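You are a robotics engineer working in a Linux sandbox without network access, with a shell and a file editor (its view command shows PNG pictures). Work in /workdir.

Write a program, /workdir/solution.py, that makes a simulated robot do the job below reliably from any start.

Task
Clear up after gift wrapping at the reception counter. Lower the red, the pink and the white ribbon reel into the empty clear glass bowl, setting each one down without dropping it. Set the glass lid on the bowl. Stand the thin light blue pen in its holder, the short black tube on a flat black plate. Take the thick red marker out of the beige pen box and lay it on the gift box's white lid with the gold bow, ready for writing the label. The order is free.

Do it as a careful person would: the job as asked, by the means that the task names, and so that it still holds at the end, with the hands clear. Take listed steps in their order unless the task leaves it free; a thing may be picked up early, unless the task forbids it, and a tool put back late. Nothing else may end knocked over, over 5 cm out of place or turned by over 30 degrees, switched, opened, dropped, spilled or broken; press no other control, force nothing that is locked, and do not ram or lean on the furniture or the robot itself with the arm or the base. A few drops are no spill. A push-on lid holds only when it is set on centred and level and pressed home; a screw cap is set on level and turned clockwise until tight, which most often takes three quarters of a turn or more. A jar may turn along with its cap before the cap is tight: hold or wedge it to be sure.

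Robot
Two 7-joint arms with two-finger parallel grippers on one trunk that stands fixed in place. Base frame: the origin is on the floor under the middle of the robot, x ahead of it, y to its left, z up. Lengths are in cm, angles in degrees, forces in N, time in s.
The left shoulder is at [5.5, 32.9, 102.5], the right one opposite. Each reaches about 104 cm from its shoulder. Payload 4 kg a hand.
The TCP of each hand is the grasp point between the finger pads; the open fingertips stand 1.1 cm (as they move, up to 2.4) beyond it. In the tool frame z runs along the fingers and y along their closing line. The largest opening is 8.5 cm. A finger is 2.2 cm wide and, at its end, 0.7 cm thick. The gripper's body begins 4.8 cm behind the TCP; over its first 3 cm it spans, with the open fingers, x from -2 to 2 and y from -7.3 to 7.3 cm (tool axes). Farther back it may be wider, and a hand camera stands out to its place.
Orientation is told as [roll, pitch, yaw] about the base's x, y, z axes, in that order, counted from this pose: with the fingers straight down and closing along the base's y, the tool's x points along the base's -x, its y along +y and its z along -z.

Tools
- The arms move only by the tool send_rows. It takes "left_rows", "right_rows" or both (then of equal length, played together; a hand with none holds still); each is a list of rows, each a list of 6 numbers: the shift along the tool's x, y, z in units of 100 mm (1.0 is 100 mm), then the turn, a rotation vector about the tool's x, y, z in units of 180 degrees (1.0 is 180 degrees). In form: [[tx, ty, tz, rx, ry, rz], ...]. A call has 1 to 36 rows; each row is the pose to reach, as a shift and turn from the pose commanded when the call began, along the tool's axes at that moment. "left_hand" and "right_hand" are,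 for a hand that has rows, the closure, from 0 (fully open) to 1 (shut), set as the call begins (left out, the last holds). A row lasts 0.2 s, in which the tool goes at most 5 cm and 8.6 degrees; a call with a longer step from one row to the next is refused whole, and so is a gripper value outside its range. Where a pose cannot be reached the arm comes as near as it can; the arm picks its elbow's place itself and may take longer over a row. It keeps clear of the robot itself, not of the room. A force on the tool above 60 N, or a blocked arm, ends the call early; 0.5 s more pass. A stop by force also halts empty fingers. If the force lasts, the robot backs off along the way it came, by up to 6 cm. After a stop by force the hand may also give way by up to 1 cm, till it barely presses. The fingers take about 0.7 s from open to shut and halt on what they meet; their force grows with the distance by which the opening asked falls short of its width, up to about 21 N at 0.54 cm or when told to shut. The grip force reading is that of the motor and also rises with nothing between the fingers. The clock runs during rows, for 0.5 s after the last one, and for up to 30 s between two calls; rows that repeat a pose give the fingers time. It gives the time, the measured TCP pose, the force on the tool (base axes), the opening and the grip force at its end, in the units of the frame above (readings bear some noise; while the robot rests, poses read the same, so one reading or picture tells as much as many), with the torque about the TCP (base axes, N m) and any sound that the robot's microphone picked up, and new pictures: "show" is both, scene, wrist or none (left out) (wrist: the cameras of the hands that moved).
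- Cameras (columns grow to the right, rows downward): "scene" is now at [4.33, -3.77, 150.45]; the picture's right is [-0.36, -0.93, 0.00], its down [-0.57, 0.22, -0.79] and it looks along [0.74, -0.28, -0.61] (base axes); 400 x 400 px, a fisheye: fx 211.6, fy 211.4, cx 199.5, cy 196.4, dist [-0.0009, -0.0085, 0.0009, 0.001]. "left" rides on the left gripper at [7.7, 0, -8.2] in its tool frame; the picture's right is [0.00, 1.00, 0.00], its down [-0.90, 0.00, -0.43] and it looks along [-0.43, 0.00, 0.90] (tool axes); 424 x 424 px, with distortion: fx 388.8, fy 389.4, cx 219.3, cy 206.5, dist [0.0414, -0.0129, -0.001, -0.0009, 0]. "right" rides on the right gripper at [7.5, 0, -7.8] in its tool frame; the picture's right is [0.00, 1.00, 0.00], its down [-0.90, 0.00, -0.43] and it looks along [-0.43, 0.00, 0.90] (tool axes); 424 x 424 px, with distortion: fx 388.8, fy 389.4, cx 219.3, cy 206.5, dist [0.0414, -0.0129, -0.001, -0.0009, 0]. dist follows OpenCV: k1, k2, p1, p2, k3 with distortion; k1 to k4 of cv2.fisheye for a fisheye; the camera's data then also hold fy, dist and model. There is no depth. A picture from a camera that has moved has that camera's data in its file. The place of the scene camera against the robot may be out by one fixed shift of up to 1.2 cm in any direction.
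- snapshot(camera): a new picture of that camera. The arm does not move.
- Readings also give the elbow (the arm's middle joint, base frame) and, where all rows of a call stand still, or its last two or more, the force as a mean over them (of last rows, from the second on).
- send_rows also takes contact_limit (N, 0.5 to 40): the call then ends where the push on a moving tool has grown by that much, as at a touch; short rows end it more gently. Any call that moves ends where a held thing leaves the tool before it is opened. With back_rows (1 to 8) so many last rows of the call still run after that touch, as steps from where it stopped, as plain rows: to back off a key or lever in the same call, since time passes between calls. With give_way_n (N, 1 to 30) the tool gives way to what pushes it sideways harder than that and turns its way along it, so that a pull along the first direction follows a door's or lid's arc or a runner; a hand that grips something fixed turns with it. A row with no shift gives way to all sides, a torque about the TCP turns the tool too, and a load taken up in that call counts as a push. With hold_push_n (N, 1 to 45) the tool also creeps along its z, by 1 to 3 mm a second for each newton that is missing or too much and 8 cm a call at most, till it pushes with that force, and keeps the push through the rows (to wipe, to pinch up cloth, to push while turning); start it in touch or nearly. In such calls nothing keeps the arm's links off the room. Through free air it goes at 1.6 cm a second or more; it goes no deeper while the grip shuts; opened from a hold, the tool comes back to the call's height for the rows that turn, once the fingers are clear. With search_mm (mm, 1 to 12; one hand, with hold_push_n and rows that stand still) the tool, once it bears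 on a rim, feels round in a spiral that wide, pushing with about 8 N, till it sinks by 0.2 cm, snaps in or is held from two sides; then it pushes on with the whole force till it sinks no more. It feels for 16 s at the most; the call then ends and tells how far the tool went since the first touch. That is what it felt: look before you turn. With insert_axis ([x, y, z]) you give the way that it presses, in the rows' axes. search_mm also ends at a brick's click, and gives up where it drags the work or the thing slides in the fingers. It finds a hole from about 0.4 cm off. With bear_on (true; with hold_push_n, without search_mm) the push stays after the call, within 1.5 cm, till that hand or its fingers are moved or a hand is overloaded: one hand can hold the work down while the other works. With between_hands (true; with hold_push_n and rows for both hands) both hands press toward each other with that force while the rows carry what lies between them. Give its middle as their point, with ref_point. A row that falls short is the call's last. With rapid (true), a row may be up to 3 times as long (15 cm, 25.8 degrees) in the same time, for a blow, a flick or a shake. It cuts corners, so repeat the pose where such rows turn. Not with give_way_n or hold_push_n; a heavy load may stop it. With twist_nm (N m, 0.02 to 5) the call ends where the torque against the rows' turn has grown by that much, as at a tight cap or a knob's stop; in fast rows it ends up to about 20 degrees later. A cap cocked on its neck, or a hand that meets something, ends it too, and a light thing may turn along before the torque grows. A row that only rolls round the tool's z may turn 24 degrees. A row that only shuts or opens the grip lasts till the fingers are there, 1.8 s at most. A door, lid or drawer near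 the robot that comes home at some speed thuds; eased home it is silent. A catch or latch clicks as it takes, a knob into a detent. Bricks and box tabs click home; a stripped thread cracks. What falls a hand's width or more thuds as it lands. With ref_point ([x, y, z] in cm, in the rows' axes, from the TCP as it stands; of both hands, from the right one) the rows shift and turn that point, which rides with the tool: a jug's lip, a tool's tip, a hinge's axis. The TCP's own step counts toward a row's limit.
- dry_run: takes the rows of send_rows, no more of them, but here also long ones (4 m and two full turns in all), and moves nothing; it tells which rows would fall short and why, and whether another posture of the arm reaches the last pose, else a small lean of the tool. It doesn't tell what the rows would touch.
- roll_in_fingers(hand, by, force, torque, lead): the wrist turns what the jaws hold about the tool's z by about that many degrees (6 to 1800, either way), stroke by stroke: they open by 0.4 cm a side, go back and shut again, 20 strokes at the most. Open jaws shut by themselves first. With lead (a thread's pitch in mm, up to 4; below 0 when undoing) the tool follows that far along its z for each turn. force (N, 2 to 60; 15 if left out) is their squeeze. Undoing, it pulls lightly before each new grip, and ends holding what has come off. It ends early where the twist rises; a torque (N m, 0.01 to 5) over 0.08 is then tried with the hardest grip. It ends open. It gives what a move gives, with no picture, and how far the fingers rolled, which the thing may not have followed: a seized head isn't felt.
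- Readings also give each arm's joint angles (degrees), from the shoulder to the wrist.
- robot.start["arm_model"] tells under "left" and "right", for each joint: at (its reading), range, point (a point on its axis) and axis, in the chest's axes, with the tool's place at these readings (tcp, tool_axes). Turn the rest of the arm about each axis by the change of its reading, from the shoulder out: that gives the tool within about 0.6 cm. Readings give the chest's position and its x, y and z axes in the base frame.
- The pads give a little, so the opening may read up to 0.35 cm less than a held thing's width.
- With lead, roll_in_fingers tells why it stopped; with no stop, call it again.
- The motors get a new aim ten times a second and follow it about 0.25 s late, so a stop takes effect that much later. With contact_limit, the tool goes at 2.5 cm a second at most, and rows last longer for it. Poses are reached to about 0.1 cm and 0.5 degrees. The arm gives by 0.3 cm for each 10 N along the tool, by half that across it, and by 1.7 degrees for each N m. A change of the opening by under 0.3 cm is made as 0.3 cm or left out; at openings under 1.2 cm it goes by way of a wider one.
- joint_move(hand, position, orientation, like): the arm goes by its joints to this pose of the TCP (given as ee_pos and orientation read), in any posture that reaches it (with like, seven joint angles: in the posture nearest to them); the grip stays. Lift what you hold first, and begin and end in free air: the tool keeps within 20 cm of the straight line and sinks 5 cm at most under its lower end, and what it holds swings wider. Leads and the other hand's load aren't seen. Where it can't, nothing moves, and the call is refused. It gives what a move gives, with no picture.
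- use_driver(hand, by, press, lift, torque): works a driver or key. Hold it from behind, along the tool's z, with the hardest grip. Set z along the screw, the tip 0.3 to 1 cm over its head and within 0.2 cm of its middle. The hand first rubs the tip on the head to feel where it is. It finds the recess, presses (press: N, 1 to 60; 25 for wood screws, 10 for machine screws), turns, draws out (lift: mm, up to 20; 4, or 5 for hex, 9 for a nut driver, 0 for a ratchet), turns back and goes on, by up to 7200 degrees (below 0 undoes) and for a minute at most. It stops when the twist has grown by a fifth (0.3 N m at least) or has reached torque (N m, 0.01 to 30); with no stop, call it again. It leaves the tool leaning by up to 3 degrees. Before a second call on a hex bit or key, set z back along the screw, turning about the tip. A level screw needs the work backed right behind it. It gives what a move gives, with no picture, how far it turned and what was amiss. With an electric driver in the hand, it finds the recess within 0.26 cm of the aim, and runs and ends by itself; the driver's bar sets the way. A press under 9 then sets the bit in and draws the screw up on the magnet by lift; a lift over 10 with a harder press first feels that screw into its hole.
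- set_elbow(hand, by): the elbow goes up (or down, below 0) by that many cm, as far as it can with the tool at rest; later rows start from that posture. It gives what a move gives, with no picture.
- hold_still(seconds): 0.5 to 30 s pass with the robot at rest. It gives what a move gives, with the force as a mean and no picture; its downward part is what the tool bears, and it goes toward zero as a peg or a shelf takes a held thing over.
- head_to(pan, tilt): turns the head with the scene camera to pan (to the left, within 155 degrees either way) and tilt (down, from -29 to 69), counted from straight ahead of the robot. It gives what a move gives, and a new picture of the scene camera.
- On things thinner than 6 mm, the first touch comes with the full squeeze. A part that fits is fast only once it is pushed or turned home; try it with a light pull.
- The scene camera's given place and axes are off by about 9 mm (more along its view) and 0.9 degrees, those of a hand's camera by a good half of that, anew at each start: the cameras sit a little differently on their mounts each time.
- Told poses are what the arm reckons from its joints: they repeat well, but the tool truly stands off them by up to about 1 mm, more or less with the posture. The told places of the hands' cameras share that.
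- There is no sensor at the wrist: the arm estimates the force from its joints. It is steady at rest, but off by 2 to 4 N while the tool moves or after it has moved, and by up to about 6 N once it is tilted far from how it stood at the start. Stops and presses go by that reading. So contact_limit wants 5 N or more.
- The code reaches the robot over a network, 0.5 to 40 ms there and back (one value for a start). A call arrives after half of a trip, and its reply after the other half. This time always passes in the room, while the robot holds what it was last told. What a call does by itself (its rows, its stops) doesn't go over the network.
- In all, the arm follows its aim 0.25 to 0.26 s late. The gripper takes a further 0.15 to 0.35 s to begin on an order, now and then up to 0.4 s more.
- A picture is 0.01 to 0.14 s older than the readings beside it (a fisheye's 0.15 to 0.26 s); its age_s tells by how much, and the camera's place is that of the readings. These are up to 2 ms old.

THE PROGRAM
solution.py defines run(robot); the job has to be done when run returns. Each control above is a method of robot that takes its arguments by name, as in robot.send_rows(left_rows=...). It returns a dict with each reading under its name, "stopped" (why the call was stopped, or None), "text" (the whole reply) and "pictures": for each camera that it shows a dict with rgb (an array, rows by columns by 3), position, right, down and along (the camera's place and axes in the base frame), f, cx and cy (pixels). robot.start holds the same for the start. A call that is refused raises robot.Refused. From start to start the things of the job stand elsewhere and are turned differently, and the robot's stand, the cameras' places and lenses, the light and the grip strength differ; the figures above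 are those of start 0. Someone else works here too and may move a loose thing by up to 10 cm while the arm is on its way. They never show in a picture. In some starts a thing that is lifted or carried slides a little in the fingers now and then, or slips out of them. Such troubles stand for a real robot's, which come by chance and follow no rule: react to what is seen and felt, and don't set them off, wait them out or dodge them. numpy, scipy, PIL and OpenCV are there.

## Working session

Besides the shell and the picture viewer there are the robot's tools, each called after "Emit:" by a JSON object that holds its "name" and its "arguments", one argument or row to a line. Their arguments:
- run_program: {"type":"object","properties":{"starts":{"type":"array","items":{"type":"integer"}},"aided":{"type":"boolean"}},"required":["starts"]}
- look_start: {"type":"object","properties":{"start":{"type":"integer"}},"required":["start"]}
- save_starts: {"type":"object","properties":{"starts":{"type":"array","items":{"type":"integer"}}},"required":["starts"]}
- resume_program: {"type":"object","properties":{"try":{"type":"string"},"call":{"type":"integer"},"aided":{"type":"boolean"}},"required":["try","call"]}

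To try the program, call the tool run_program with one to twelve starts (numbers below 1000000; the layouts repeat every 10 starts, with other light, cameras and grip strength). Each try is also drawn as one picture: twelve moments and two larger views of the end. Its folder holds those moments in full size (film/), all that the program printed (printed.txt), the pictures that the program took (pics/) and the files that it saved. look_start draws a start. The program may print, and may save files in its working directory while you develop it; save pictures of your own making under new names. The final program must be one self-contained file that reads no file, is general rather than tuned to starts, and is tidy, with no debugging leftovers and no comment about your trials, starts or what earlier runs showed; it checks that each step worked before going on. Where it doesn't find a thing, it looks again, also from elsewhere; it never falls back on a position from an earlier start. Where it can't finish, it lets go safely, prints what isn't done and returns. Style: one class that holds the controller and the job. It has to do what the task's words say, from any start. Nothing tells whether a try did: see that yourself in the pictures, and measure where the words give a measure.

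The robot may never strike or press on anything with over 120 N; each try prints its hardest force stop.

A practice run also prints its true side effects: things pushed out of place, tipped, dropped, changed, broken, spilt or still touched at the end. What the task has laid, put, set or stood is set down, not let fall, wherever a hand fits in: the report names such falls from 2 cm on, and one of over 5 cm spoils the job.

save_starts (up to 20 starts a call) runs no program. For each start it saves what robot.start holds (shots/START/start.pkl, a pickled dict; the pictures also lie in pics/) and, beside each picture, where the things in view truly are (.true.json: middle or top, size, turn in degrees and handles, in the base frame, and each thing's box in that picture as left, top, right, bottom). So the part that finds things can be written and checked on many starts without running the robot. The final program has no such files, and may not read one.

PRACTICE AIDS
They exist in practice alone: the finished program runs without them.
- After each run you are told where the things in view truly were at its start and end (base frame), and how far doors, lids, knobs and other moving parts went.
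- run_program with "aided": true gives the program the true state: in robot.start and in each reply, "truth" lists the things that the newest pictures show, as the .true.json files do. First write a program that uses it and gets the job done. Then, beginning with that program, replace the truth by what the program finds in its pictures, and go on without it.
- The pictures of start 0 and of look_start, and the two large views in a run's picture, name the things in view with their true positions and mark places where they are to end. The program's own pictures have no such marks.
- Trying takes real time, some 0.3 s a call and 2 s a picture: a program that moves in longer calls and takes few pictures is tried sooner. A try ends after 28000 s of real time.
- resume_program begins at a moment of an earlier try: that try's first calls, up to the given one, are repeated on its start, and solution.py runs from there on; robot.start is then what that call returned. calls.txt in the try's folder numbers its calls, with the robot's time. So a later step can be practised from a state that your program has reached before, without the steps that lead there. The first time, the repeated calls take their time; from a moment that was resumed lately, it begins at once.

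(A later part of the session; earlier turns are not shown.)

```bash
cd /workdir && cat parts/a_head.py
```

```text
"""Clear up after gift wrapping: reels into the glass bowl, lid on, pen into its holder,
marker onto the gift box.

Lengths are in cm and angles in degrees. A pose is a pair (position, rotation matrix) in the
base frame. The hand cameras are calibrated on the things they see, the things are kept as
simple solids, and every grasp and path is checked against these solids and the arms' reach.
"""
from contextlib import contextmanager, suppress
from functools import lru_cache
from itertools import combinations, islice, product
from operator import itemgetter
from types import SimpleNamespace as Item

import cv2
import numpy as np
from scipy.linalg import block_diag
from scipy.optimize import least_squares
from scipy.spatial import ConvexHull
from scipy.spatial.distance import cdist
from scipy.spatial.transform import Rotation

UP = np.array([0.0, 0.0, 1.0])
HANDS = ("right", "left")
REELS = ("red reel", "pink reel", "white reel")
FINGERS_DOWN = np.diag([-1.0, 1.0, -1.0])
CAMERA_AHEAD = np.diag([1.0, -1.0, -1.0])
FULL_OPENING = 8.5
USUAL_COUNTER_HEIGHT = 100.0


def unit(v):
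    return v / np.linalg.norm(v, axis=-1, keepdims=True)


def turn(axis, degrees):
    return Rotation.from_rotvec(np.asarray(axis, float) * degrees, degrees=True).as_matrix()


def heading(azimuth):
    return np.array([np.cos(np.radians(azimuth)), np.sin(np.radians(azimuth)), 0.0])


def azimuth_of(v):
    return np.degrees(np.arctan2(v[1], v[0]))


def angle_between(a, b):
    return np.degrees(np.arctan2(np.linalg.norm(np.cross(a, b)), np.dot(a, b)))


def turn_between(a, b):
    return np.degrees(Rotation.from_matrix(a.T @ b).magnitude())


def wrapped(degrees):
    return (degrees + 180.0) % 360.0 - 180.0


def shortest_turn(a, b):
    """The smallest rotation that takes direction a to direction b."""
    axis = np.cross(a, b)
    return turn(unit(axis), angle_between(a, b)) if np.linalg.norm(axis) > 1e-9 else np.eye(3)


def tool_axes(azimuth, tilt, spin=0.0):
    """Fingers tilted from straight down toward azimuth; at spin 0 the camera is on top."""
    return turn(UP, azimuth) @ turn([0, 1, 0], -tilt) @ CAMERA_AHEAD @ turn(UP, spin)


def lying_axes(azimuth):
    """Axes of a round thing that lies with its own z toward azimuth."""
    return turn(UP, azimuth) @ turn([0, 1, 0], 90)


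def compose(a, b):
    return a[0] + a[1] @ b[0], a[1] @ b[1]


def inverse(pose):
    return -pose[1].T @ pose[0], pose[1].T


def shifted(pose, by):
    return pose[0] + by, pose[1]


def backed(tool, by):
    return tool[0] - by * tool[1][:, 2], tool[1]


def circle(radius, z, n=36):
    a = np.linspace(0, 2 * np.pi, n, endpoint=False)
    return np.c_[radius * np.cos(a), radius * np.sin(a), np.full(n, float(z))]


def rectangle(length, width, z, rounding=0.0):
    ring = circle(1.0, 0, 16) @ turn(UP, 11.25).T
    return np.sign(ring) * [length / 2 - rounding, width / 2 - rounding, 0] + rounding * ring + z * UP


# Sizes. A thing's own z is its axis; the pen's points away from its tip.
REEL_RADIUS, REEL_HEIGHT = 1.8, 2.6
PEN_RADIUS, PEN_LENGTH, PEN_BARREL = 0.5, 17.5, 10.8
MARKER_RADIUS, MARKER_LENGTH = 0.9, 16.5
BOWL_RADIUS, BOWL_INSIDE, BOWL_HEIGHT, BOWL_FLOOR = 8.7, 7.9, 7.5, 0.5
LID_RADIUS, LID_CONE, KNOB_HEIGHT, KNOB_RADIUS = 8.7, 7.0, 8.2, 1.6
LID_EDGE, LID_APEX, LID_SEAT = 0.45, 7.3, 7.5
FLUTE_PERIOD, FLUTE_WIDTH, FLUTE_DEPTH, GLASS_INSIDE, GLASS_OUTSIDE = 22.5, 5.5, 0.4, 8.12, 8.62
HOLDER_PLATE = (7.0, 5.0, 0.7)
RING_RADIUS, HOLDER_HEIGHT, HOLDER_DEPTH = 1.0, 4.8, 3.6
GIFT_SIZE, BOW_RADIUS, BOW_HEIGHT = (17.8, 12.8, 5.3), 5.4, 2.7
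PEN_BOX_SIZE = (15.0, 10.0, 13.5)
FOLDER_SIZE = (24.0, 31.0, 11.0)
TIMER_RADIUS = 4.3

# Where along its axis a rod may be held, what each thing ends on, and from how high it is let down.
GRIP_PLACES = {"pen": (2.5, 5.5), "marker": (0.0, 6.95)}
SUPPORTS = {**dict.fromkeys(REELS, "bowl"), "marker": "gift box", "pen": "holder", "lid": "bowl"}
HOVER = {**dict.fromkeys(REELS, REEL_HEIGHT + 0.6), "marker": 2.0, "pen": HOLDER_DEPTH + 1.2, "lid": 3.5}

# For each opaque thing: its colour, the height of its origin above the counter when at rest,
# and points whose convex hull is its outline in a picture.
REEL_POINTS = np.r_[circle(REEL_RADIUS, REEL_HEIGHT / 2), circle(REEL_RADIUS, -REEL_HEIGHT / 2)]
MARKER_POINTS = np.r_[circle(MARKER_RADIUS, MARKER_LENGTH / 2), circle(MARKER_RADIUS, -MARKER_LENGTH / 2)]
LOOKS = {
    "red reel": Item(colour="red", rest=REEL_HEIGHT / 2, points=REEL_POINTS),
    "pink reel": Item(colour="pink", rest=REEL_HEIGHT / 2, points=REEL_POINTS),
    "white reel": Item(colour="white", rest=REEL_HEIGHT / 2, points=REEL_POINTS),
    "pen": Item(colour="cyan", rest=PEN_RADIUS, points=np.r_[
        circle(PEN_RADIUS, PEN_LENGTH / 2), circle(PEN_RADIUS, PEN_LENGTH / 2 - PEN_BARREL)]),
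    "marker": Item(colour="red", rest=MARKER_LENGTH / 2 + 0.3, points=MARKER_POINTS),
    "blue marker": Item(colour="blue", rest=MARKER_LENGTH / 2 + 0.75, points=MARKER_POINTS),
    "timer": Item(colour="red", rest=4.1, points=np.vstack([
        circle(TIMER_RADIUS * np.cos(a), TIMER_RADIUS * np.sin(a), 48) for a in np.linspace(-1.2, 1.5, 28)])),
    "holder": Item(colour="bright", rest=HOLDER_HEIGHT, points=circle(RING_RADIUS, -0.1, 20)),
    "gift box": Item(colour="pale", rest=GIFT_SIZE[2], points=np.r_[
        rectangle(*GIFT_SIZE[:2], 0, 0.2), rectangle(*GIFT_SIZE[:2], -1.9, 0.2)]),
    "pen box": Item(colour="bright", rest=PEN_BOX_SIZE[2], points=np.r_[
        rectangle(*PEN_BOX_SIZE[:2], 0, 1.0), rectangle(*PEN_BOX_SIZE[:2], -PEN_BOX_SIZE[2], 1.0)]),
}
# The mix of red, green and blue in which each colour stands out from its ground.
CONTRAST = {"red": (1.0, -0.8, -0.2), "pink": (0.7, -0.7, 0.6), "white": (0.1, 0.3, 0.6), "pale": (0.1, 0.3, 0.6),
            "cyan": (-0.6, 0.6, 0.6), "blue": (-0.5, -0.5, 1.0), "bright": (0.3, 0.4, 0.3)}


def colour_masks(rgb):
    """Where a picture shows each colour. Its dim parts are taken as grey, and thin highlights are filled."""
    def filled(mask):
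        return cv2.morphologyEx(np.uint8(mask), cv2.MORPH_CLOSE, np.ones((5, 5), np.uint8)) > 0

    raw = cv2.GaussianBlur(rgb, (0, 0), 0.8) + 1
    dim = raw[(raw.min(axis=2) > 20) & (raw.max(axis=2) < 100)]
    r, g, b = np.moveaxis(raw / (np.median(dim / dim[:, 1:2], axis=0) if len(dim) else 1), 2, 0)
    low, high = np.min([r, g, b], axis=0), np.max([r, g, b], axis=0)
    rosy = raw @ np.float32([0.5, -1, 0.5]) > 0.04 * high + 1
    pale = (low > 110) & (high - low < 0.19 * high)
    grain = cv2.blur(np.abs(cv2.Laplacian(cv2.GaussianBlur(g, (0, 0), 3), -1)), (9, 9))
    return {"red": filled((r > 75) & (r > 2.0 * g) & (r > 1.8 * b) & (b - g < 0.2 * (r - g))),
            "pink": rosy & (r > 75) & (b - g > 0.2 * (r - g)) & (((r > 1.25 * g) & (r > b)) | (raw[..., 0] > 245)),
            "pale": pale,
            "white": pale & ~rosy,
            "cyan": filled((g > 80) & (r < 0.8 * g) & (r < 0.8 * b) & (g > 0.72 * b) & (b > 0.85 * g)),
            "blue": filled((b > 45) & (b > 1.6 * g) & (b > 2.0 * r)),
            "plain": (high < 110) & (grain < 0.09),
            "dark": (high < 90) | ((high < 150) & (r - b < 0.14 * r)),
            "shiny": high > 60 + cv2.medianBlur(np.uint8(np.minimum(high, 255)), 31) * 0.9,
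            "bright": high > 70}


# Edges of the open finger pads in tool axes: both ends, and the way toward the darker side.
PAD_EDGES = (((1.1, 4.42, -2.0), (1.1, 4.42, 0.4), (0, -1, 0)),
             ((-1.0, 4.25, -1.6), (-1.0, 4.25, 0.5), (1, 0, 0)),
             ((-0.6, 4.25, 1.05), (0.7, 4.25, 1.05), (0, 0, -1)),
             ((1.1, 4.52, -2.65), (1.1, 4.82, -2.65), (0, 0, -1)))


def sample(image, pixels):
    """Bilinear values of an image at an array of pixel positions."""
    pixels = np.asarray(pixels, np.float32)
    grid = pixels.reshape(-1, pixels.shape[-2], 2) if pixels.ndim > 2 else pixels[None]
    values = cv2.remap(image, grid, None, cv2.INTER_LINEAR)
    return values.reshape(pixels.shape[:-1] + image.shape[2:])


def lens(camera_points, optics):
    """Pixels of points given in a camera's axes; optics is fx, fy, cx, cy, k1, k2, p1, p2."""
    fx, fy, cx, cy, k1, k2, p1, p2 = np.moveaxis(optics, -1, 0)
    depth = np.maximum(camera_points[..., 2], 0.5)
    x, y = np.clip(camera_points[..., 0] / depth, -1.2, 1.2), np.clip(camera_points[..., 1] / depth, -1.2, 1.2)
    r2 = x * x + y * y
    k = 1 + k1 * r2 + k2 * r2 * r2
    return np.stack([fx * (x * k + 2 * p1 * x * y + p2 * (r2 + 2 * x * x)) + cx,
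                     fy * (y * k + p1 * (r2 + 2 * y * y) + 2 * p2 * x * y) + cy], -1)


def box_distance(points, half):
    """Signed distance to a box (or rectangle) with these half sides about the origin."""
    excess = np.abs(points) - half
    return np.linalg.norm(np.maximum(excess, 0), axis=-1) + np.minimum(excess.max(axis=-1), 0)


def within(places, near):
    """Whether places lie in the level area near, given as (middle, half sides)."""
    return np.all(np.abs(places[..., :2] - np.asarray(near[0])[:2]) <= near[1], axis=-1)


def square_grid(half, cell):
    """Offsets (x, y) of the cells of a map; x grows with the row and y with the column."""
    axes = [cell * np.arange(-n, n + 1) for n in np.ceil(np.broadcast_to(half, 2) / cell)]
    return np.stack(np.meshgrid(*axes, indexing="ij"), axis=-1)


def edge_field(image):
    """Size of an image's slope, and its direction as a doubled angle, which has no sign."""
    slope = np.gradient(image, axis=0) + 1j * np.gradient(image, axis=1)
    size = np.abs(slope)
    return size, (slope / np.maximum(size, 1e-9)) ** 2


def outline_template(distance, blur):
    """Weights that pick the edges along the zero line of a signed distance out of an edge map."""
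    weight = np.exp(-0.5 * (distance / blur) ** 2)
    return weight / weight.sum() * edge_field(distance)[1]


def correlate(field, template):
    score = cv2.filter2D(np.float32(field.real), -1, np.float32(template.real), borderType=cv2.BORDER_CONSTANT)
    return score + correlate(field.imag, template.imag) if np.iscomplexobj(template) else score


def seen_share(plan, field, template):
    """How well a template matches a map of a plan view, on that part of it which is in view."""
    return correlate(field, template) / (correlate(plan.cover, np.abs(template)) + 0.15)


def peak(score, places):
    """Place and value of a map's highest point, between the cells."""
    i, j = np.add(np.unravel_index(np.argmax(score[1:-1, 1:-1]), np.subtract(score.shape, 2)), 1)
    before, after = score[[i - 1, i], [j, j - 1]], score[[i + 1, i], [j, j + 1]]
    part = np.clip(0.5 * (before - after) / np.minimum(before + after - 2 * score[i, j], -1e-9), -1, 1)
    return places[i, j] + part * (places[1, 1] - places[0, 0]), score[i, j]


def fingertip(opening):
    """How far the fingertips stand beyond the TCP; they advance as they close."""
    return np.sqrt(5.65 ** 2 - (opening / 2 - 0.5) ** 2) - 3.15


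# The robot: arm lengths, and boxes round the hand's body in tool axes.
SHOULDERS = {"right": np.array([6.0, -33.0, 102.5]), "left": np.array([6.0, 33.0, 102.5])}
UPPER_ARM, FOREARM, WRIST_TO_TCP, LINK_RADIUS = 42.1, 31.4, 31.0, 5.3
HAND_BOXES = (((-2, -3.8, -7.8), (2, 3.8, -4.8)), ((-3, -4, -12), (3, 4, -7.8)), ((-5.5, -2, -12), (-3, 2, -8.3)),
              ((6.3, -2.1, -11.8), (10.3, 2.1, -8)), ((4, -4.6, -16.3), (8.5, 4.6, -13.7)))
CAMERA_PLACE, CAMERA_LOOK = np.array([7.6, 0, -8.0]), np.array([-0.43, 0, 0.903])
HOME = {"right": (np.array([42.0, -42.0, 132.0]), tool_axes(-10, 35)),
        "left": (np.array([42.0, 42.0, 132.0]), tool_axes(10, 35))}
HOME_JOINTS = [0, -13, 0, 76, 0, 82, 0]
TRAVEL_GAP, GUARD, TOUCH, GOES = 1.5, 14.0, 6.0, 6
# Each round through the job lets the hands come this much closer to things than the first.
LEEWAYS = (0.0, 0.25, 0.5)
STANDOFF, OPEN_TO_TAKE, OPEN_TO_LEAVE, SLIDE = 8.0, 2.2, 1.0, 1.8

# Views of the whole counter: place looked at, distance, and the tool's azimuth, tilt and spin.
SURVEY = {
    "right": (((70, -40, 107), 47, 0, 46, 0), ((70, -32, 107), 46, 42, 54, 0), ((65, -14, 102), 45, 15, 42, 0),
              ((63, -20, 102), 41, 5, 24, 75), ((70, -33, 107), 46, -30, 55, 0), ((62, -20, 102), 41, 20, 24, -75)),
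    "left": (((76, 35, 106), 52, 10, 48, 0), ((73, 23, 103), 46, 0, 44, 0), ((66, 2, 102), 43, -55, 52, 0),
             ((67, 2, 102), 45, -20, 42, 0), ((61, -2, 102), 41, -20, 27, -75), ((68, 7, 102), 42, 20, 50, 0),
             ((61, -2, 102), 41, -35, 28, 75)),
}
OPAQUE = ("timer", *REELS, "gift box", "marker", "blue marker", "pen box", "holder", "pen")
GLASS = ("bowl", "lid")
LANDMARKS = {"marker": 5.0, "pen": 1.0, "bowl": 5.0, "lid": 3.0}
SURVEY_SHIFTS = ((0, 0, 0), (4, -9, 3), (2, 9, 3))
# Where a thing is looked for: the middle and half sides of an area, or how far from its last place.
WHOLE_COUNTER, CLOSE_BY, ROUND_ABOUT = ((68, -5), (30, 62)), 2.0, 13.0


def slab(size, low, high):
    return (-size[0] / 2, -size[1] / 2, low), (size[0] / 2, size[1] / 2, high)


def drum(radius, low, high):
    return (-radius, low), (radius, high)


# Each thing as boxes in its own axes: in x, y and z, or in radius and z for round parts.
# Tall things stand at the pen box's back wall; the folder overhangs a stack of magazines and books.
SOLIDS = {
    **dict.fromkeys(REELS, [drum(REEL_RADIUS, -REEL_HEIGHT / 2, REEL_HEIGHT / 2)]),
    **dict.fromkeys(("marker", "blue marker"), [drum(MARKER_RADIUS, -MARKER_LENGTH / 2, MARKER_LENGTH / 2)]),
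    "pen": [drum(PEN_RADIUS, -PEN_LENGTH / 2, PEN_LENGTH / 2)],
    "timer": [drum(TIMER_RADIUS, -4.1, 2.2), drum(3.7, 2.2, 3.5), drum(2.5, 3.5, TIMER_RADIUS)],
    "holder": [drum(RING_RADIUS, -HOLDER_HEIGHT, 0),
               slab(HOLDER_PLATE, -HOLDER_HEIGHT, HOLDER_PLATE[2] - HOLDER_HEIGHT)],
    "gift box": [slab(GIFT_SIZE, -GIFT_SIZE[2], 0), drum(BOW_RADIUS, 0, BOW_HEIGHT)],
    "pen box": [((-7.5, -5, -13.5), (7.5, -4.3, 0)), ((-7.5, -5, -13.5), (-6.8, 5, 0)),
                ((6.8, -5, -13.5), (7.5, 5, 0)), ((-7.5, 3.2, -13.5), (7.5, 5.5, 14))],
    "bowl": [((BOWL_INSIDE, 0), (BOWL_RADIUS, BOWL_HEIGHT))],
    "lid": [drum(LID_RADIUS * (1 - k / 6), LID_CONE * k / 6, LID_CONE * (k + 1) / 6) for k in range(6)]
    + [drum(KNOB_RADIUS, LID_CONE, 10)],
    "folder": [slab(FOLDER_SIZE, -1.6, 0), ((-13.5, -14.6, -3.1), (12, 20, -1.6)), ((-16, -10.5, -11), (12, 22, -3.1))],
}


def solid_distance(name, points):
    """Signed distances to a thing, of points given in its own axes."""
    radial = np.stack([np.hypot(points[:, 0], points[:, 1]), points[:, 2]], axis=1)
    boxes = [(np.add(low, high) / 2, np.subtract(high, low) / 2) for low, high in SOLIDS[name]]
    return np.min([box_distance((radial if len(half) == 2 else points) - middle, half)
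                   for middle, half in boxes], axis=0)


@lru_cache(maxsize=None)
def solid_points(name):
    """Points on the sides of a round thing."""
    return np.vstack([circle(high[0], z, int(4 + 4 * high[0])) for low, high in SOLIDS[name]
                      for z in np.linspace(low[1], high[1], int(2 + (high[1] - low[1]) / 1.2))])


def carried_points(load):
    """Points on a held thing, in tool axes."""
    place, axes = inverse(load.pose)
    return place + solid_points(load.name) @ axes.T


def box_points(low, high, step):
    lines = [np.linspace(a, b, int(np.ceil((b - a) / step)) + 1) for a, b in zip(low, high)]
    grid = np.stack(np.meshgrid(*lines), axis=-1).reshape(-1, 3)
    return grid[np.any(np.isclose(grid, low) | np.isclose(grid, high), axis=1)]


@lru_cache(maxsize=None)
def hand_points(opening):
    """Points on hand and wrist in tool axes, and the room that each of them needs."""
    tip, half = fingertip(opening), opening / 2
    knuckle = -6.4 - 1.7 * (fingertip(0) - tip)
    links = [(half + 1.6, tip - 4.0), (half + 3.1, tip - 5.2), (6.9, knuckle), (6.0, knuckle - 1.2), (4.0, -9.5)]
    finger = [(box_points((-1.1, half, tip - 1.6), (1.1, half + 0.8, tip), 0.85), 0.15),
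              (box_points((-1.1, half, tip - 3.8), (1.1, half + 1.4, tip - 2.6), 1.45), 0.2),
              (box_points((-1.9, half, tip - 6.2), (1.9, half + 1.4, tip - 4.6), 1.9), 0.3),
              (np.vstack([np.linspace((x, *a), (x, *b), 3, endpoint=False)
                          for x in (-1.4, 1.4) for a, b in zip(links, links[1:])]), 0.35)]
    parts = finger + [(points * [1, -1, 1], room) for points, room in finger]
    parts += [(box_points(low, high, 2.0), 0.6) for low, high in HAND_BOXES]
    parts.append((np.outer(np.linspace(-15, -WRIST_TO_TCP, 6), UP), LINK_RADIUS))
    return np.vstack([p for p, _ in parts]), np.concatenate([np.full(len(p), room) for p, room in parts])


def gate_of(hand, tool):
    """The pose behind and well above this one, through which a load is brought in or taken out."""
    gates = [shifted(backed(tool, STANDOFF), rise * UP) for rise in (3.5, 2.5, 1.0)]
    return gates[np.argmax(np.minimum(posture(hand, *stacked(gates)).reach, 0.15))]


def stacked(poses):
    return np.array([p[0] for p in poses]), np.array([p[1] for p in poses])


def view_pose(target, distance, azimuth, tilt, spin):
    """The tool pose at which its camera looks at target."""
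    axes = tool_axes(azimuth, tilt, spin)
    return np.asarray(target) - axes @ (distance * CAMERA_LOOK + CAMERA_PLACE), axes


def posture(hand, places, axes):
    """The arm with its elbow up, for many tool poses: its elbow and wrist, its last joint's
    angle, and how well it reaches (below 0 it does not; 1 is easily)."""
    def signed(a, b, about):
        return np.degrees(np.arctan2(np.sum(np.cross(a, b) * about, axis=1), np.sum(a * b, axis=1)))

    wrist = places - WRIST_TO_TCP * axes[:, :, 2]
    span = np.linalg.norm(wrist - SHOULDERS[hand], axis=1, keepdims=True)
    out = (wrist - SHOULDERS[hand]) / span
    along = (span ** 2 + UPPER_ARM ** 2 - FOREARM ** 2) / (2 * span)
    upper = along * out + np.sqrt(np.maximum(UPPER_ARM ** 2 - along ** 2, 1.0)) * unit(UP - out[:, 2:] * out)
    forearm = unit(span * out - upper)
    hinge = unit(np.cross(forearm, axes[:, :, 2]) + 1e-9)
    roll, bend = signed(unit(np.cross(upper, forearm)), hinge, forearm), signed(forearm, axes[:, :, 2], hinge)
    spin = signed(hinge, -axes[:, :, 1], axes[:, :, 2])
    reach = np.min([(72.2 - span[:, 0]) / 3, (span[:, 0] - 32) / 5, (115 - np.abs(roll)) / 40, (bend - 18) / 15,
                    (112 - bend) / 10, (166 - np.abs(spin)) / 15], axis=0)
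    return Item(elbow=SHOULDERS[hand] + upper, wrist=wrist, spin=spin, reach=np.minimum(reach, 1))


def between(hand, start, goal, parts):
    """Poses on the straight way from start to goal, at these parts of it. The tool spins the way
    round that keeps the arm's last joint within its range."""
    swing = shortest_turn(start[1][:, 2], goal[1][:, 2])

    def swung(t):
        turns = Rotation.from_rotvec(np.outer(t, Rotation.from_matrix(swing).as_rotvec())).as_matrix()
        return start[0] + np.outer(t, goal[0] - start[0]), turns @ start[1]

    twist = azimuth_of((swing @ start[1]).T @ goal[1][:, 0])
    last_spin = np.unwrap(posture(hand, *swung(np.linspace(0, 1, 12))).spin, period=360)[-1] + twist
    twist += wrapped(last_spin) - last_spin
    places, axes = swung(parts)
    return places, axes @ turn(np.outer(parts, UP), twist)


def extent(hand, start, goal):
    """Length and whole turn of the straight way from start to goal."""
    axes = between(hand, start, goal, np.linspace(0, 1, 7))[1]
    turns = Rotation.from_matrix(axes[:-1].transpose(0, 2, 1) @ axes[1:]).magnitude()
    return np.linalg.norm(goal[0] - start[0]), np.degrees(turns.sum())


def radius_of(name):
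    return SOLIDS[name][0][1][0]


def is_lying(pose):
    return abs(pose[1][2, 2]) < 0.2


def differs(pose, other_pose, tolerance):
    """Whether a round thing has shifted, or its axis has turned, between two poses."""
    return np.linalg.norm(pose[0] - other_pose[0]) > tolerance or abs(pose[1][:, 2] @ other_pose[1][:, 2]) < 0.995


def variants(name, pose, step=15):
    """The poses of a round thing that are the same as this one. Lying, its own x points down."""
    if not is_lying(pose):
        return [(pose[0], pose[1] @ turn(UP, yaw)) for yaw in range(0, 360, step)]
    axis = pose[1][:, 2]
    down = unit(axis[2] * axis - UP)
    return [(pose[0], np.c_[down, np.cross(end * axis, down), end * axis]) for end in (1, -1)[:1 + (name != "pen")]]


def grasps(name, lying):
    """The ways to hold a thing: tool poses in its own axes, and the width between the fingers."""
    def grasp(axes, along, depth, width=2 * radius_of(name)):
        return Item(pose=(along * UP + (depth - fingertip(width)) * axes[:, 2], axes), width=width)

    found = []
    for tilt, spin in product(range(0, 140, 5), (0, 180)):
        axes, sine, cosine = tool_axes(0, tilt, spin), np.sin(np.radians(tilt)), np.cos(np.radians(tilt))
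        if lying and tilt >= 40 and tilt % 10 == 0:
            depth = min(1.0, (0.8 * radius_of(name) - 1.1 * abs(cosine)) / sine)
            found += [grasp(axes, along, depth) for along in GRIP_PLACES.get(name, (0.0,))]
        elif lying:
            continue
        elif name in REELS and tilt <= 60:
            found.append(grasp(axes, tilt / 70, (tilt / 70 + REEL_HEIGHT / 2 - 0.35 - 1.1 * sine) / cosine))
        elif name == "lid" and tilt <= 60:
            found.append(grasp(axes, KNOB_HEIGHT, 1.3, 2 * KNOB_RADIUS))
        elif name in GRIP_PLACES and 30 <= tilt <= 90:
            found += [grasp(axes, along, 1.0) for along in GRIP_PLACES[name]]
    if lying and name in REELS:
        found += [grasp(np.c_[np.cross(side * UP, heading(roll)), side * UP, heading(roll)], 0.0, 0.7, REEL_HEIGHT)
                  for roll, side in product(range(-50, 51, 10), (1, -1))]
    return found


def other(hand):
    return HANDS[1 - HANDS.index(hand)]
```

```bash
cd /workdir && cat parts/e_plan.py
```

```text
    # ---------------------------------------------------------------- planning

    def room_at(self, name, poses, ignore=()):
        """The distance that a thing would keep from the others in each of these poses."""
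        places, axes = stacked(poses)
        points = places[:, None] + solid_points(name) @ axes.transpose(0, 2, 1)
        return self.distances(points, (name, *ignore)).min(axis=1)

    def resting(self, name, places, floor):
        """Poses of a thing set down at these places, in groups that are the same to the eye."""
        if name in GRIP_PLACES or is_lying(self.things[name]):
            return [[(self.standing(place, floor + radius_of(name))[0], lying_axes(azimuth))]
                    for place in places for azimuth in range(0, 360, 15)]
        return [variants(name, self.standing(place, floor - SOLIDS[name][0][0][1])) for place in places]

    def goals(self, name):
        """The poses in which a thing may end, and how well liked each of them is."""
        place = self.things[SUPPORTS[name]][0]
        if name == "lid":
            groups = [variants(name, (place + LID_SEAT * UP, np.eye(3)))]
        elif name == "pen":
            groups = [variants(name, (place + (PEN_LENGTH / 2 - HOLDER_DEPTH) * UP, np.eye(3)))]
        elif name == "marker":
            groups = self.resting(name, [place], GIFT_SIZE[2] + BOW_HEIGHT)
        else:
            spots = np.r_[circle(5.0, 0, 20), circle(3.8, 0, 18), circle(2.5, 0, 12), circle(1.2, 0, 6)]
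            groups = self.resting(name, place + spots, BOWL_FLOOR)
        room = self.room_at(name, [group[0] for group in groups], () if name in REELS else (SUPPORTS[name],))
        likes = (2 * room if name in REELS else room / 2) - 0.5
        goals = [(pose, min(like, 1.2)) for group, like in zip(groups, likes) if like > 0 for pose in group]
        to_come = sum(not self.is_done(reel) for reel in REELS if reel != name)
        return self.packed(name, goals, to_come) if name in REELS and to_come and goals else goals

    def packed(self, name, goals, to_come):
        """Goals in the bowl, liked no better than the room they leave for the reels still to come."""
        spots, spot_of = np.unique([pose[0][:2] for pose, _ in goals], axis=0, return_inverse=True)
        spots = np.c_[spots, np.full(len(spots), self.counter + BOWL_FLOOR + REEL_HEIGHT / 2)]
        later = [(pose, 1.0) for spot in spots for pose in variants(name, (spot, np.eye(3)))]
        eases, homes, rooms = [], [], []
        for hand, grasp in product(HANDS, grasps(name, False)[2:16:2]):
            ease = self.put_ease(name, hand, grasp, later)
            good = np.flatnonzero(ease > 0.1)
            if len(good):
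                places, axes = self.tool_poses([later[k][0] for k in good], grasp)
                own, room = hand_points(grasp.width + OPEN_TO_LEAVE)
                points = (places[:, None] + own[room < 0.25] @ axes.transpose(0, 2, 1)).reshape(-1, 3)
                fingers = np.array([solid_distance(name, points - spot).reshape(len(good), -1).min(axis=1)
                                    for spot in spots])
                eases.append(ease[good])
                homes.append(good * len(spots) // len(later))
                rooms.append(np.minimum(fingers - 0.2, 2 * (cdist(spots, spots[homes[-1]]) - 2 * REEL_RADIUS) - 0.5))
        if not eases:
            return goals
        eases, homes, rooms = np.concatenate(eases), np.concatenate(homes), np.hstack(rooms)
        outlook = np.minimum(eases, rooms)
        if to_come > 1:
            outlook = np.array([np.minimum(row, np.minimum(row, rooms).max(axis=1)[homes]) for row in outlook])
        outlook = np.maximum(outlook.max(axis=1), 0.01)
        return [(pose, min(like, outlook[spot])) for (pose, like), spot in zip(goals, spot_of.ravel())]

    def spare_places(self, name):
        """Groups of poses on the bare counter where a thing can be left for a while."""
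        places = (np.asarray(WHOLE_COUNTER[0]) + square_grid(WHOLE_COUNTER[1], 2.5)).reshape(-1, 2)

        def inside(points):
            return -(points[..., :2] @ self.counter_edges[:, :2].T + self.counter_edges[:, 2]).max(axis=-1)

        places = places[inside(places) > 3.0]
        if SUPPORTS[name] in self.unsure:
            places = places[np.linalg.norm(places - self.things[SUPPORTS[name]][0][:2], axis=1) > 22]
        places = places[self.distances(np.c_[places, np.full(len(places), self.counter + 0.5)], (name,)) > 2.0]
        groups = self.resting(name, places, 0.0)
        if not groups:
            return []
        places, axes = stacked([group[0] for group in groups])
        edge = inside(places[:, None] + solid_points(name) @ axes.transpose(0, 2, 1)).min(axis=1)
        room = np.minimum(self.room_at(name, [group[0] for group in groups]), edge + 0.5)
        return [groups[k] for k in np.argsort(-room)[:400] if room[k] > 1.0]

    def stopovers(self, name):
        """Poses on the counter from which another grasp takes a thing to its goal, with their likings."""
        groups, goals = self.spare_places(name), self.goals(name)
        if not groups or not goals:
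            return []
        poses = [pose for group in groups for pose in group]
        onward = [(self.put_ease(name, hand, grasp, goals).max(), hand, grasp)
                  for hand, grasp in product(HANDS, grasps(name, is_lying(poses[0])))]
        onward.sort(key=itemgetter(0), reverse=True)
        eases = [np.minimum(ease, self.pick_ease(name, hand, grasp, poses)) for ease, hand, grasp in onward[:8]]
        liking = np.max(eases, axis=0).reshape(len(groups), -1).max(axis=1)
        return [(pose, liking[k]) for k in np.argsort(-liking)[:40 * 24 // len(groups[0]) // 4] if liking[k] > 0
                for pose in groups[k]]

    def lift_height(self, name):
        """How far a thing is raised before it is carried off: out of the pen box or the holder, if it is in."""
        place, axes = self.things[name]
        if name not in GRIP_PLACES or is_lying((place, axes)):
            return 1.0 if name in REELS else 2.0
        lowest = place[2] + SOLIDS[name][0][0][1] * abs(axes[2, 2])
        rims = [self.things[n][0][2] for n in ("pen box", "holder") if n in self.things
                and np.linalg.norm((place - self.things[n][0])[:2]) < (8 if n == "pen box" else 3)]
        return max([2.0] + [rim + 1.5 - lowest for rim in rims])

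    @staticmethod
    def tool_poses(poses, grasp):
        places, axes = stacked(poses)
        return places + axes @ grasp.pose[0], axes @ grasp.pose[1]

    def access(self, name, hand, grasp, poses, opening, rise, enough):
        """How well a hand with this grasp comes in, fits and rises, for each pose of the thing."""
        places, axes = self.tool_poses(poses, grasp)
        shifts = (0.0, -STANDOFF * axes[:, :, 2], rise * UP, -STANDOFF / 2 * axes[:, :, 2])
        reached = np.all([posture(hand, places + shift, axes).reach > 0 for shift in shifts[:3]], axis=0)
        ease = np.where(reached, 2.0, -1.0)
        for shift in shifts:
            keep = ease > 0
            if keep.any():
                ease[keep] = np.minimum(ease[keep], self.ease(hand, (places + shift)[keep], axes[keep], opening,
                                                              enough, ignore=(name,), low=True))
        return ease

    def pick_ease(self, name, hand, grasp, poses, rise=2.0):
        return self.access(name, hand, grasp, poses, grasp.width + OPEN_TO_TAKE, rise, 1.3)

    def put_ease(self, name, hand, grasp, goals):
        poses, likes = zip(*goals)
        fits = self.access(name, hand, grasp, poses, grasp.width + OPEN_TO_LEAVE, HOVER[name], 1.0)
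        return np.minimum(likes, fits) * (1 + 0.1 * fits.clip(0, 1))

    def plan(self, name):
        """Choose hand, grasp and goal for a thing; the goal is a stopover where no one grasp does it."""
        starts = variants(name, self.things[name], 5)
        picks = []
        for hand, grasp in product(HANDS, grasps(name, is_lying(starts[0]))):
            eases = self.pick_ease(name, hand, grasp, starts, self.lift_height(name))
            if eases.max() > 0:
                picks.append(Item(name=name, hand=hand, pose=grasp.pose, width=grasp.width,
                                  start=starts[np.argmax(eases)], ease=eases.max(), troubled=False, gate=None))
        picks.sort(key=lambda pick: -pick.ease)
        options = self.options(picks, self.goals(name), True)
        if not options or options[0].ease < 0.25:
            options = options[:15] + self.options(picks[:12], self.stopovers(name), False)
            options.sort(key=lambda option: -option.ease * (1.0 if option.final else 0.7))
        option = self.deliverable(options)
        if not option:
            raise LookupError(f"no grasp takes the {name} to its place")
        return option

    def options(self, picks, goals, final):
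        """The best goals for each of these ways to hold a thing, best first."""
        found = []
        for pick in picks if goals else []:
            eases = self.put_ease(pick.name, pick.hand, pick, goals)
            found += [Item(pick=pick, goal=goals[k][0], final=final,
                           ease=min(pick.ease, eases[k]) + 0.1 * pick.ease * eases[k])
                      for k in np.argsort(-eases)[:4] if eases[k] > 0]
        return sorted(found, key=lambda option: -option.ease)

    def deliverable(self, options):
        """The first of the options with a free way to the goal and, for the pen, a sight of it there."""
        for option in options[:40]:
            load, tool = option.pick, compose(option.goal, option.pick.pose)
            hand, gate, over = load.hand, gate_of(load.hand, tool), shifted(tool, HOVER[load.name] * UP)
            lifted = shifted(compose(load.start, load.pose), self.lift_height(load.name) * UP)
            start = self.pose(hand) if self.held else lifted
            if load.name != "pen":
                way_in = self.passage(hand, gate, over, load.width, load, may_slide=False)
                if way_in(gate, over) and self.has_route(hand, start, gate, load.width, load):
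                    return option
            elif self.has_route(hand, start, over, load.width, load):
                with self.supposing({hand: over}):
                    if not option.final or len(self.viewpoints(other(hand), *self.pen_sight())) == 2:
                        return option
        return None

    def is_done(self, name):
        """Whether a thing, as last seen, is where it belongs."""
        if name not in self.things or SUPPORTS[name] not in self.things or (self.held and self.held.name == name):
            return False
        place, axes = compose(inverse(self.things[SUPPORTS[name]]), self.things[name])
        if name == "lid":
            return np.hypot(*place[:2]) < 0.9 and abs(place[2] - LID_SEAT) < 1
        if name == "pen":
            mouth = place - axes[:, 2] * place[2] / max(axes[2, 2], 0.1)
            return axes[2, 2] > 0.95 and np.hypot(*mouth[:2]) < 0.7 and place[2] < PEN_LENGTH / 2 - HOLDER_DEPTH + 1.2
        if name == "marker":
            over_lid = box_distance(place[:2], np.array(GIFT_SIZE[:2]) / 2) < -0.5
            return over_lid and 0 < place[2] < 4.6 and abs(axes[2, 2]) < 0.4
        return self.in_bowl(self.things[name][0])
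```

```bash
cd /workdir && cat parts/f_job.py
```

```text
    # ---------------------------------------------------------------- looking

    def look(self, hand):
        self.note(self.robot.snapshot(camera=hand))
        return self.make_view(hand, self.reply["pictures"][hand], self.pose(hand), self.opening(hand))

    def update(self, views, name, near=WHOLE_COUNTER):
        """Take over a thing's pose if the views show it; what rests on it moves along. Tells whether they do."""
        pose = self.find(views, name, near)
        if pose is None:
            return False
        for rider in self.riders(name):
            if np.linalg.norm(pose[0] - self.things[name][0]) > 1.0:
                self.things[rider] = shifted(self.things[rider], pose[0] - self.things[name][0])
        self.things[name] = pose
        self.unsure.discard(name)
        return True

    def survey_views(self, shift=(0, 0, 0)):
        views = []
        for hand in HANDS:
            self.park(other(hand))
            self.set_fingers(hand, FULL_OPENING)
            for target, *angles in SURVEY[hand]:
                pose = view_pose(np.add(target, shift), *angles)
                if self.ease(hand, *stacked([pose]), FULL_OPENING)[0] > 0:
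                    self.travel(hand, pose)
                    views.append(self.look(hand))
            self.park(hand)
        return views

    def survey(self):
        """Look over the whole counter, calibrate the cameras and find everything on it."""
        views = []
        for shift in SURVEY_SHIFTS:
            views += self.survey_views(shift)
            if not self.calibrate_roughly(views):
                continue
            for name in OPAQUE:
                self.update(views, name)
            self.calibrate(views)
            for name in (*GLASS, "folder"):
                self.update(views, name)
            self.find_counter(views)
            if all(name in self.things for name in SOLIDS):
                return
        if self.counter_edges is None:
            raise RuntimeError("the things on the counter were not found")

    def search(self, name):
        """Look over the whole counter for a thing that is not where it was, and at all the others."""
        self.unsure.add(name)
        views = []
        for shift in SURVEY_SHIFTS:
            views += self.survey_views(shift)
            for each in GLASS + OPAQUE:
                self.update(views, each)
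            if name not in self.unsure:
                return
        raise LookupError(f"the {name} is nowhere to be seen")

    def viewpoints(self, hand, points, name, distance, slant):
        """Two poses from which a hand's camera sees points at a thing from different sides,
        slanting about this far from the vertical."""
        target = np.mean(points, axis=0)
        poses = [view_pose(target, distance + more, *angles) for more, *angles in
                 product((-5, 0, 6), range(-120, 121, 15), range(15, 76, 15), (0, -70, 70))]
        places, axes = stacked(poses)
        eyes = places + axes @ CAMERA_PLACE
        sights = unit(target - eyes)
        ease = self.ease(hand, places, axes, FULL_OPENING, 3.0, load=self.load(hand))
        usable = np.flatnonzero((ease > 0.3) & (places[:, 2] > self.counter + 13))
        cost = (np.abs(np.linalg.norm(target - eyes, axis=1) - distance) - 15 * np.minimum(ease, 1)
                + 0.4 * np.abs(np.degrees(np.arccos(-sights[:, 2])) - slant))
        middles, radii = self.arm_balls(other(hand))

        def clear(k):
            return all(self.in_sight(eyes[k], point, name, 1.5)
                       and np.all(cdist(np.linspace(point, eyes[k], 20)[4:], middles) > radii) for point in points)

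        found, last = [], self.supposed.get(hand) or self.pose(hand)
        for _ in range(2):
            way = 0.2 * np.linalg.norm(places - last[0], axis=1) + [0.05 * turn_between(a, last[1]) for a in axes]
            for k in islice(filter(clear, sorted(usable, key=(cost + way).item)), 5):
                if self.has_route(hand, last, poses[k], FULL_OPENING):
                    last = poses[k]
                    found.append(last)
                    apart = np.degrees(np.arccos(np.clip(sights @ sights[k], -1, 1)))
                    cost, usable = cost + np.maximum(slant + 5 - apart, 0), usable[apart[usable] > 12]
                    break
        return found

    def observe(self, hand, points, name, distance=36, slant=30):
        """Pictures of points at a thing from different sides."""
        if not self.load(hand):
            self.set_fingers(hand, FULL_OPENING)
            self.loosen(hand)
        views = []
        for pose in self.viewpoints(hand, points, name, distance, slant):
            self.travel(hand, pose)
            views.append(self.look(hand))
        return views

    def inspect(self, hand, name, *others):
        """Look again at a thing, and at others beside it, round where it was. Tells whether it is seen."""
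        place, axes = self.things[name]
        views = self.observe(hand, [place + LANDMARKS.get(name, 0.0) * axes[:, 2]], name)
        self.unsure.update((name, *others))
        for each in (name, *others) if views else ():
            self.update(views, each, (place, ROUND_ABOUT))
        return name not in self.unsure

    def find_again(self, hand, name):
        """Find a thing close to where it was, or else anywhere. Tells whether it has moved."""
        before = self.things[name]
        if not self.inspect(hand, name):
            self.search(name)
        return differs(before, self.things[name], 0.6)

    def is_there(self, views, name, tolerance):
        """Whether the views show a thing where it was. All but glass, which shows less well, is updated."""
        pose = self.find(views, name, (self.things[name][0], CLOSE_BY))
        if pose is None or differs(self.things[name], pose, tolerance):
            return False
        if name not in GLASS:
            self.things[name] = pose
        return True

    def riders(self, name):
        """The things that have been put in or on this one."""
        return [rider for rider in SUPPORTS if SUPPORTS[rider] == name and self.is_done(rider)]

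    # ---------------------------------------------------------------- handling things

    def approach(self, pick):
        self.park(other(pick.hand))
        self.loosen(pick.hand)
        self.set_fingers(pick.hand, pick.width + OPEN_TO_TAKE)
        self.travel(pick.hand, backed(compose(pick.start, pick.pose), STANDOFF))

    def pick_up(self, pick):
        """Take a thing as planned, after a close look. Tells whether it was still there."""
        name, hand = pick.name, pick.hand
        self.approach(pick)
        if not self.is_there([self.look(hand)], name, 0.6 if name in GLASS else 1.2):
            if self.find_again(hand, name):
                return False
            self.approach(pick)
        start = min(variants(name, self.things[name], 5), key=lambda pose: turn_between(pose[1], pick.start[1]))
        tool, rise = compose(start, pick.pose), self.lift_height(name)
        self.glide(hand, backed(tool, STANDOFF / 2), GUARD)
        if name in GRIP_PLACES and self.lies_flat(name, start):
            self.glide(hand, shifted(tool, 1.2 * UP), GUARD)
            touch = self.touch_down(hand, tool)
            if touch is None or touch > 0.4:
                raise RuntimeError(f"the counter was not felt beside the {name}")
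            self.glide(hand, shifted(self.pose(hand), 0.15 * UP))
        else:
            self.glide(hand, tool, GUARD)
        self.set_fingers(hand, 0)
        if abs(self.opening(hand) - pick.width) > 0.2 + 0.2 * pick.width:
            self.set_fingers(hand, max(pick.width + OPEN_TO_TAKE, self.opening(hand) + OPEN_TO_LEAVE))
            self.glide(hand, backed(self.pose(hand), STANDOFF), GUARD)
            self.find_again(hand, name)
            return False
        self.held = pick
        self.glide(hand, shifted(self.pose(hand), rise * UP))
        way_out = self.pose(hand), gate_of(hand, self.pose(hand))
        if rise < STANDOFF and self.passage(hand, *way_out, pick.width, pick)(*way_out):
            self.glide(hand, way_out[1])
        return True

    def carry(self, option):
        """Bring the held thing over its goal, checking on the way that the goal is still there."""
        name, hand = self.held.name, self.held.hand
        confirmed = name == "pen"
        for _ in range(4):
            tool = compose(option.goal, self.held.pose)
            over = shifted(tool, HOVER[name] * UP)
            gate = over if name == "pen" else gate_of(hand, tool)
            self.travel(hand, gate)
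            if confirmed or not option.final or self.sees_support():
                self.held.gate = gate
                self.glide(hand, over, GUARD)
                return option
            confirmed = not self.support_has_moved()
            option = self.new_option()
        raise RuntimeError(f"the {SUPPORTS[name]} does not stay in its place")

    def sees_support(self):
        """Whether the loaded hand sees its goal in place. The lid's rim would pass for the bowl's, so
        under the lid the reels tell where the bowl is."""
        name, views = self.held.name, [self.look(self.held.hand)]
        witnesses = self.riders("bowl") if name == "lid" else []
        return any(self.is_there(views, witness, 0.7) for witness in witnesses or [SUPPORTS[name]])

    def support_has_moved(self):
        """Draw back and look for what the held thing is to go on. The lid would be in its own camera's way."""
        hand, support = self.held.hand, SUPPORTS[self.held.name]
        before = self.things[support]
        for looker in (other(hand),) if self.held.name == "lid" else (hand, other(hand)):
            self.park(other(looker))
            if self.inspect(looker, support, *self.riders(support)):
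                break
        self.park(other(hand))
        return support in self.unsure or differs(before, self.things[support], 0.6)

    def new_option(self):
        """A goal for the held thing, or else a bare place."""
        goals = [] if SUPPORTS[self.held.name] in self.unsure else self.goals(self.held.name)
        return self.deliverable(self.options([self.held], goals, True)) or self.spare_option()

    def spare_option(self):
        """A bare place on the counter for the held thing."""
        poses = [(pose, 1.0) for group in self.spare_places(self.held.name) for pose in group]
        option = self.deliverable(self.options([self.held], poses, False))
        if not option:
            raise RuntimeError(f"there is no place to put the {self.held.name}")
        return option

    def pen_sight(self):
        """What to look at, from how far and how steeply, to see the pen over its holder."""
        return self.things["holder"][0] + np.outer([0.1, 8], UP), "pen", 30, 50

    def sight_pen(self):
        """With the free hand's camera, find how the pen lies between the fingers. Gives the views."""
        held = self.held
        views = self.observe(other(held.hand), *self.pen_sight())
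        pen = self.find(views, "pen", (self.things["pen"][0], PEN_LENGTH / 2))
        if pen is None:
            raise RuntimeError("the pen is not seen in the fingers")
        tool = self.pose(held.hand)
        flat = tool[1] @ np.diag([1, 0, 1]) @ tool[1].T
        axes = self.things["pen"][1]
        pen = tool[0] + flat @ (pen[0] - tool[0]), shortest_turn(axes[:, 2], flat @ pen[1][:, 2]) @ axes
        self.things["pen"] = self.fit(views, "pen", pen, block_diag(flat, 4 * (np.eye(3) - flat)), (5, 2))[0]
        held.pose = compose(inverse(self.things["pen"]), tool)
        return views

    def pen_miss(self):
        """How far the pen's line passes from the middle of the holder's mouth."""
        place, axes = self.things["pen"]
        return np.linalg.norm(np.cross(self.things["holder"][0] - place, axes[:, 2]))

    def aim_pen(self):
        """Bring the held pen upright over the holder. Gives the pose in which it is to end."""
        for _ in range(4):
            if not self.is_there(self.sight_pen(), "holder", 1.5):
                raise RuntimeError("the holder is not under the pen")
            axes, miss = self.things["pen"][1], self.pen_miss()
            goal = self.things["holder"][0] + (PEN_LENGTH / 2 - HOLDER_DEPTH) * UP, shortest_turn(axes[:, 2], UP) @ axes
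            self.glide(self.held.hand, shifted(compose(goal, self.held.pose), HOVER["pen"] * UP), GUARD)
            if miss < 0.6 and angle_between(axes[:, 2], UP) < 4.0:
                return goal
        raise RuntimeError("the pen does not stay over the holder")

    def start_pen(self):
        """Feel with the pen's tip round the aim until it enters the holder. Gives the pose to end in."""
        hand, aim = self.held.hand, self.aim_pen()
        for offset in np.r_[np.zeros((1, 3)), circle(0.33, 0, 6), circle(0.65, 0, 10)]:
            at_mouth = shifted(compose(aim, self.held.pose), offset + HOLDER_DEPTH * UP)
            self.glide(hand, shifted(at_mouth, 0.8 * UP), GUARD)
            touch = self.touch_down(hand, at_mouth)
            if touch is None or touch < -1.0:
                return shifted(aim, offset)
            self.glide(hand, shifted(self.pose(hand), 1.0 * UP))
        raise RuntimeError("the pen's tip does not find the holder's mouth")

    def rests_well(self, touch, final):
        """Whether the held thing may be let go. What it rests on may have been moved at the last moment;
        for a second attempt that has just been found afresh. The marker gives way before a touch is felt."""
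        name, second_attempt = self.held.name, self.held.troubled
        if (touch is None and not (final and name == "marker")) or (touch or 0.0) > 1.2:
            return False
        if final and name == "pen":
            views = self.sight_pen()
            return self.pen_miss() < 1.0 and (second_attempt or self.is_there(views, "holder", 1.0))
        return not final or name in REELS or second_attempt or self.sees_support()

    def put_down(self, option):
        """Carry the held thing to its goal, lower it until it bears, let go and look at it."""
        name, hand = self.held.name, self.held.hand
        option = self.carry(option)
        goal = self.start_pen() if option.final and name == "pen" else option.goal
        tool = compose(goal, self.held.pose)
        touch = self.touch_down(hand, tool, 0.55 if option.final and name == "marker" else 2.0)
        if not self.rests_well(touch, option.final):
            self.glide(hand, shifted(self.pose(hand), (tool[0][2] + HOVER[name] - self.pose(hand)[0][2]) * UP))
            raise RuntimeError(f"the {name} did not come to rest as it should")
        self.let_go()
        self.things[name] = goal
        self.park(other(hand))
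        views = [self.look(hand)] if name in REELS else []
        if views and option.final and not self.is_there(views, "bowl", 0.7):
            self.inspect(hand, "bowl", *self.riders("bowl"))
        elif not views or not self.is_there(views, name, 1.2):
            self.find_again(hand, name)

    def let_go(self):
        held, self.held = self.held, None
        self.set_fingers(held.hand, held.width + OPEN_TO_LEAVE)
        self.glide(held.hand, backed(self.pose(held.hand), STANDOFF), GUARD)

    def get_rid(self):
        """Set the held thing down on a bare place, or else on whatever is below it."""
        name, hand = self.held.name, self.held.hand
        self.unsure.add(name)
        with suppress(*self.mishaps):
            self.withdraw(other(hand))
            self.put_down(self.spare_option())
        for _ in range(20):
            if self.held and self.touch_down(hand, shifted(self.pose(hand), -2.5 * UP)) is not None:
                self.let_go()

    # ---------------------------------------------------------------- the job

    def recover(self, name):
        """After a mishap, back out and try once more with what is held; else set it down and look afresh."""
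        with suppress(*self.mishaps):
            if self.held and self.held.gate:
                gate, self.held.gate = self.held.gate, None
                self.glide(self.held.hand, gate)
        if self.held and not self.held.troubled:
            self.held.troubled = True
            return
        with suppress(*self.mishaps):
            if self.held:
                self.get_rid()
        for hand in HANDS:
            with suppress(*self.mishaps):
                self.withdraw(hand)
        self.unsure.add(name)

    def bring(self, name):
        """Bring a thing to where it belongs, in as many goes as it takes."""
        for _ in range(GOES):
            try:
                if self.held:
                    self.support_has_moved()
                    self.put_down(self.new_option())
                for needed in (name, SUPPORTS[name]):
                    if needed not in self.things or needed in self.unsure:
                        self.search(needed)
                if self.is_done(name):
                    return
                with self.supposing(HOME):
                    option = self.plan(name)
                if self.pick_up(option.pick):
                    self.put_down(option)
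                elif name == "marker":
                    self.search(name)  # The whole pen box may have moved.
            except self.mishaps as mishap:
                print(f"{name}: {mishap}")
                self.recover(name)
                if isinstance(mishap, LookupError):
                    break
        if self.held:
            self.held.troubled = True
            self.recover(name)

    def review(self, name, *others):
        """Look once more at things that were dealt with, in case they have moved since."""
        if name in self.things and name not in self.unsure:
            hand = HANDS[int(self.things[name][0][1] > -5)]
            try:
                self.park(other(hand))
                self.inspect(hand, name, *others)
            except self.mishaps:
                self.recover(name)

    def not_done(self):
        return [name for name in SUPPORTS if self.unsure & {name, SUPPORTS[name]} or not self.is_done(name)]

    def work(self, last_round):
        """One round through the job. The lid waits for the reels, unless nothing more can be done for them."""
        for name in (*REELS, "marker", "pen"):
            self.bring(name)
        if not self.is_done("lid"):
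            self.review("bowl", *self.riders("bowl"))
        if last_round or not set(REELS) & set(self.not_done()):
            self.bring("lid")
        self.review("pen")
        self.review("marker", "gift box")

    def tidy(self):
        try:
            for hand in HANDS:
                self.unwind(hand)
            self.survey()
            for self.leeway in LEEWAYS:
                self.work(last_round=self.leeway == LEEWAYS[-1])
                if not self.not_done():
                    break
        except self.mishaps as mishap:
            print(f"Stopped: {mishap}")
        for hand in HANDS:
            with suppress(*self.mishaps):
                self.withdraw(hand)
        print("Not done: " + ", ".join(self.not_done()) if self.not_done() else "All done.")
```

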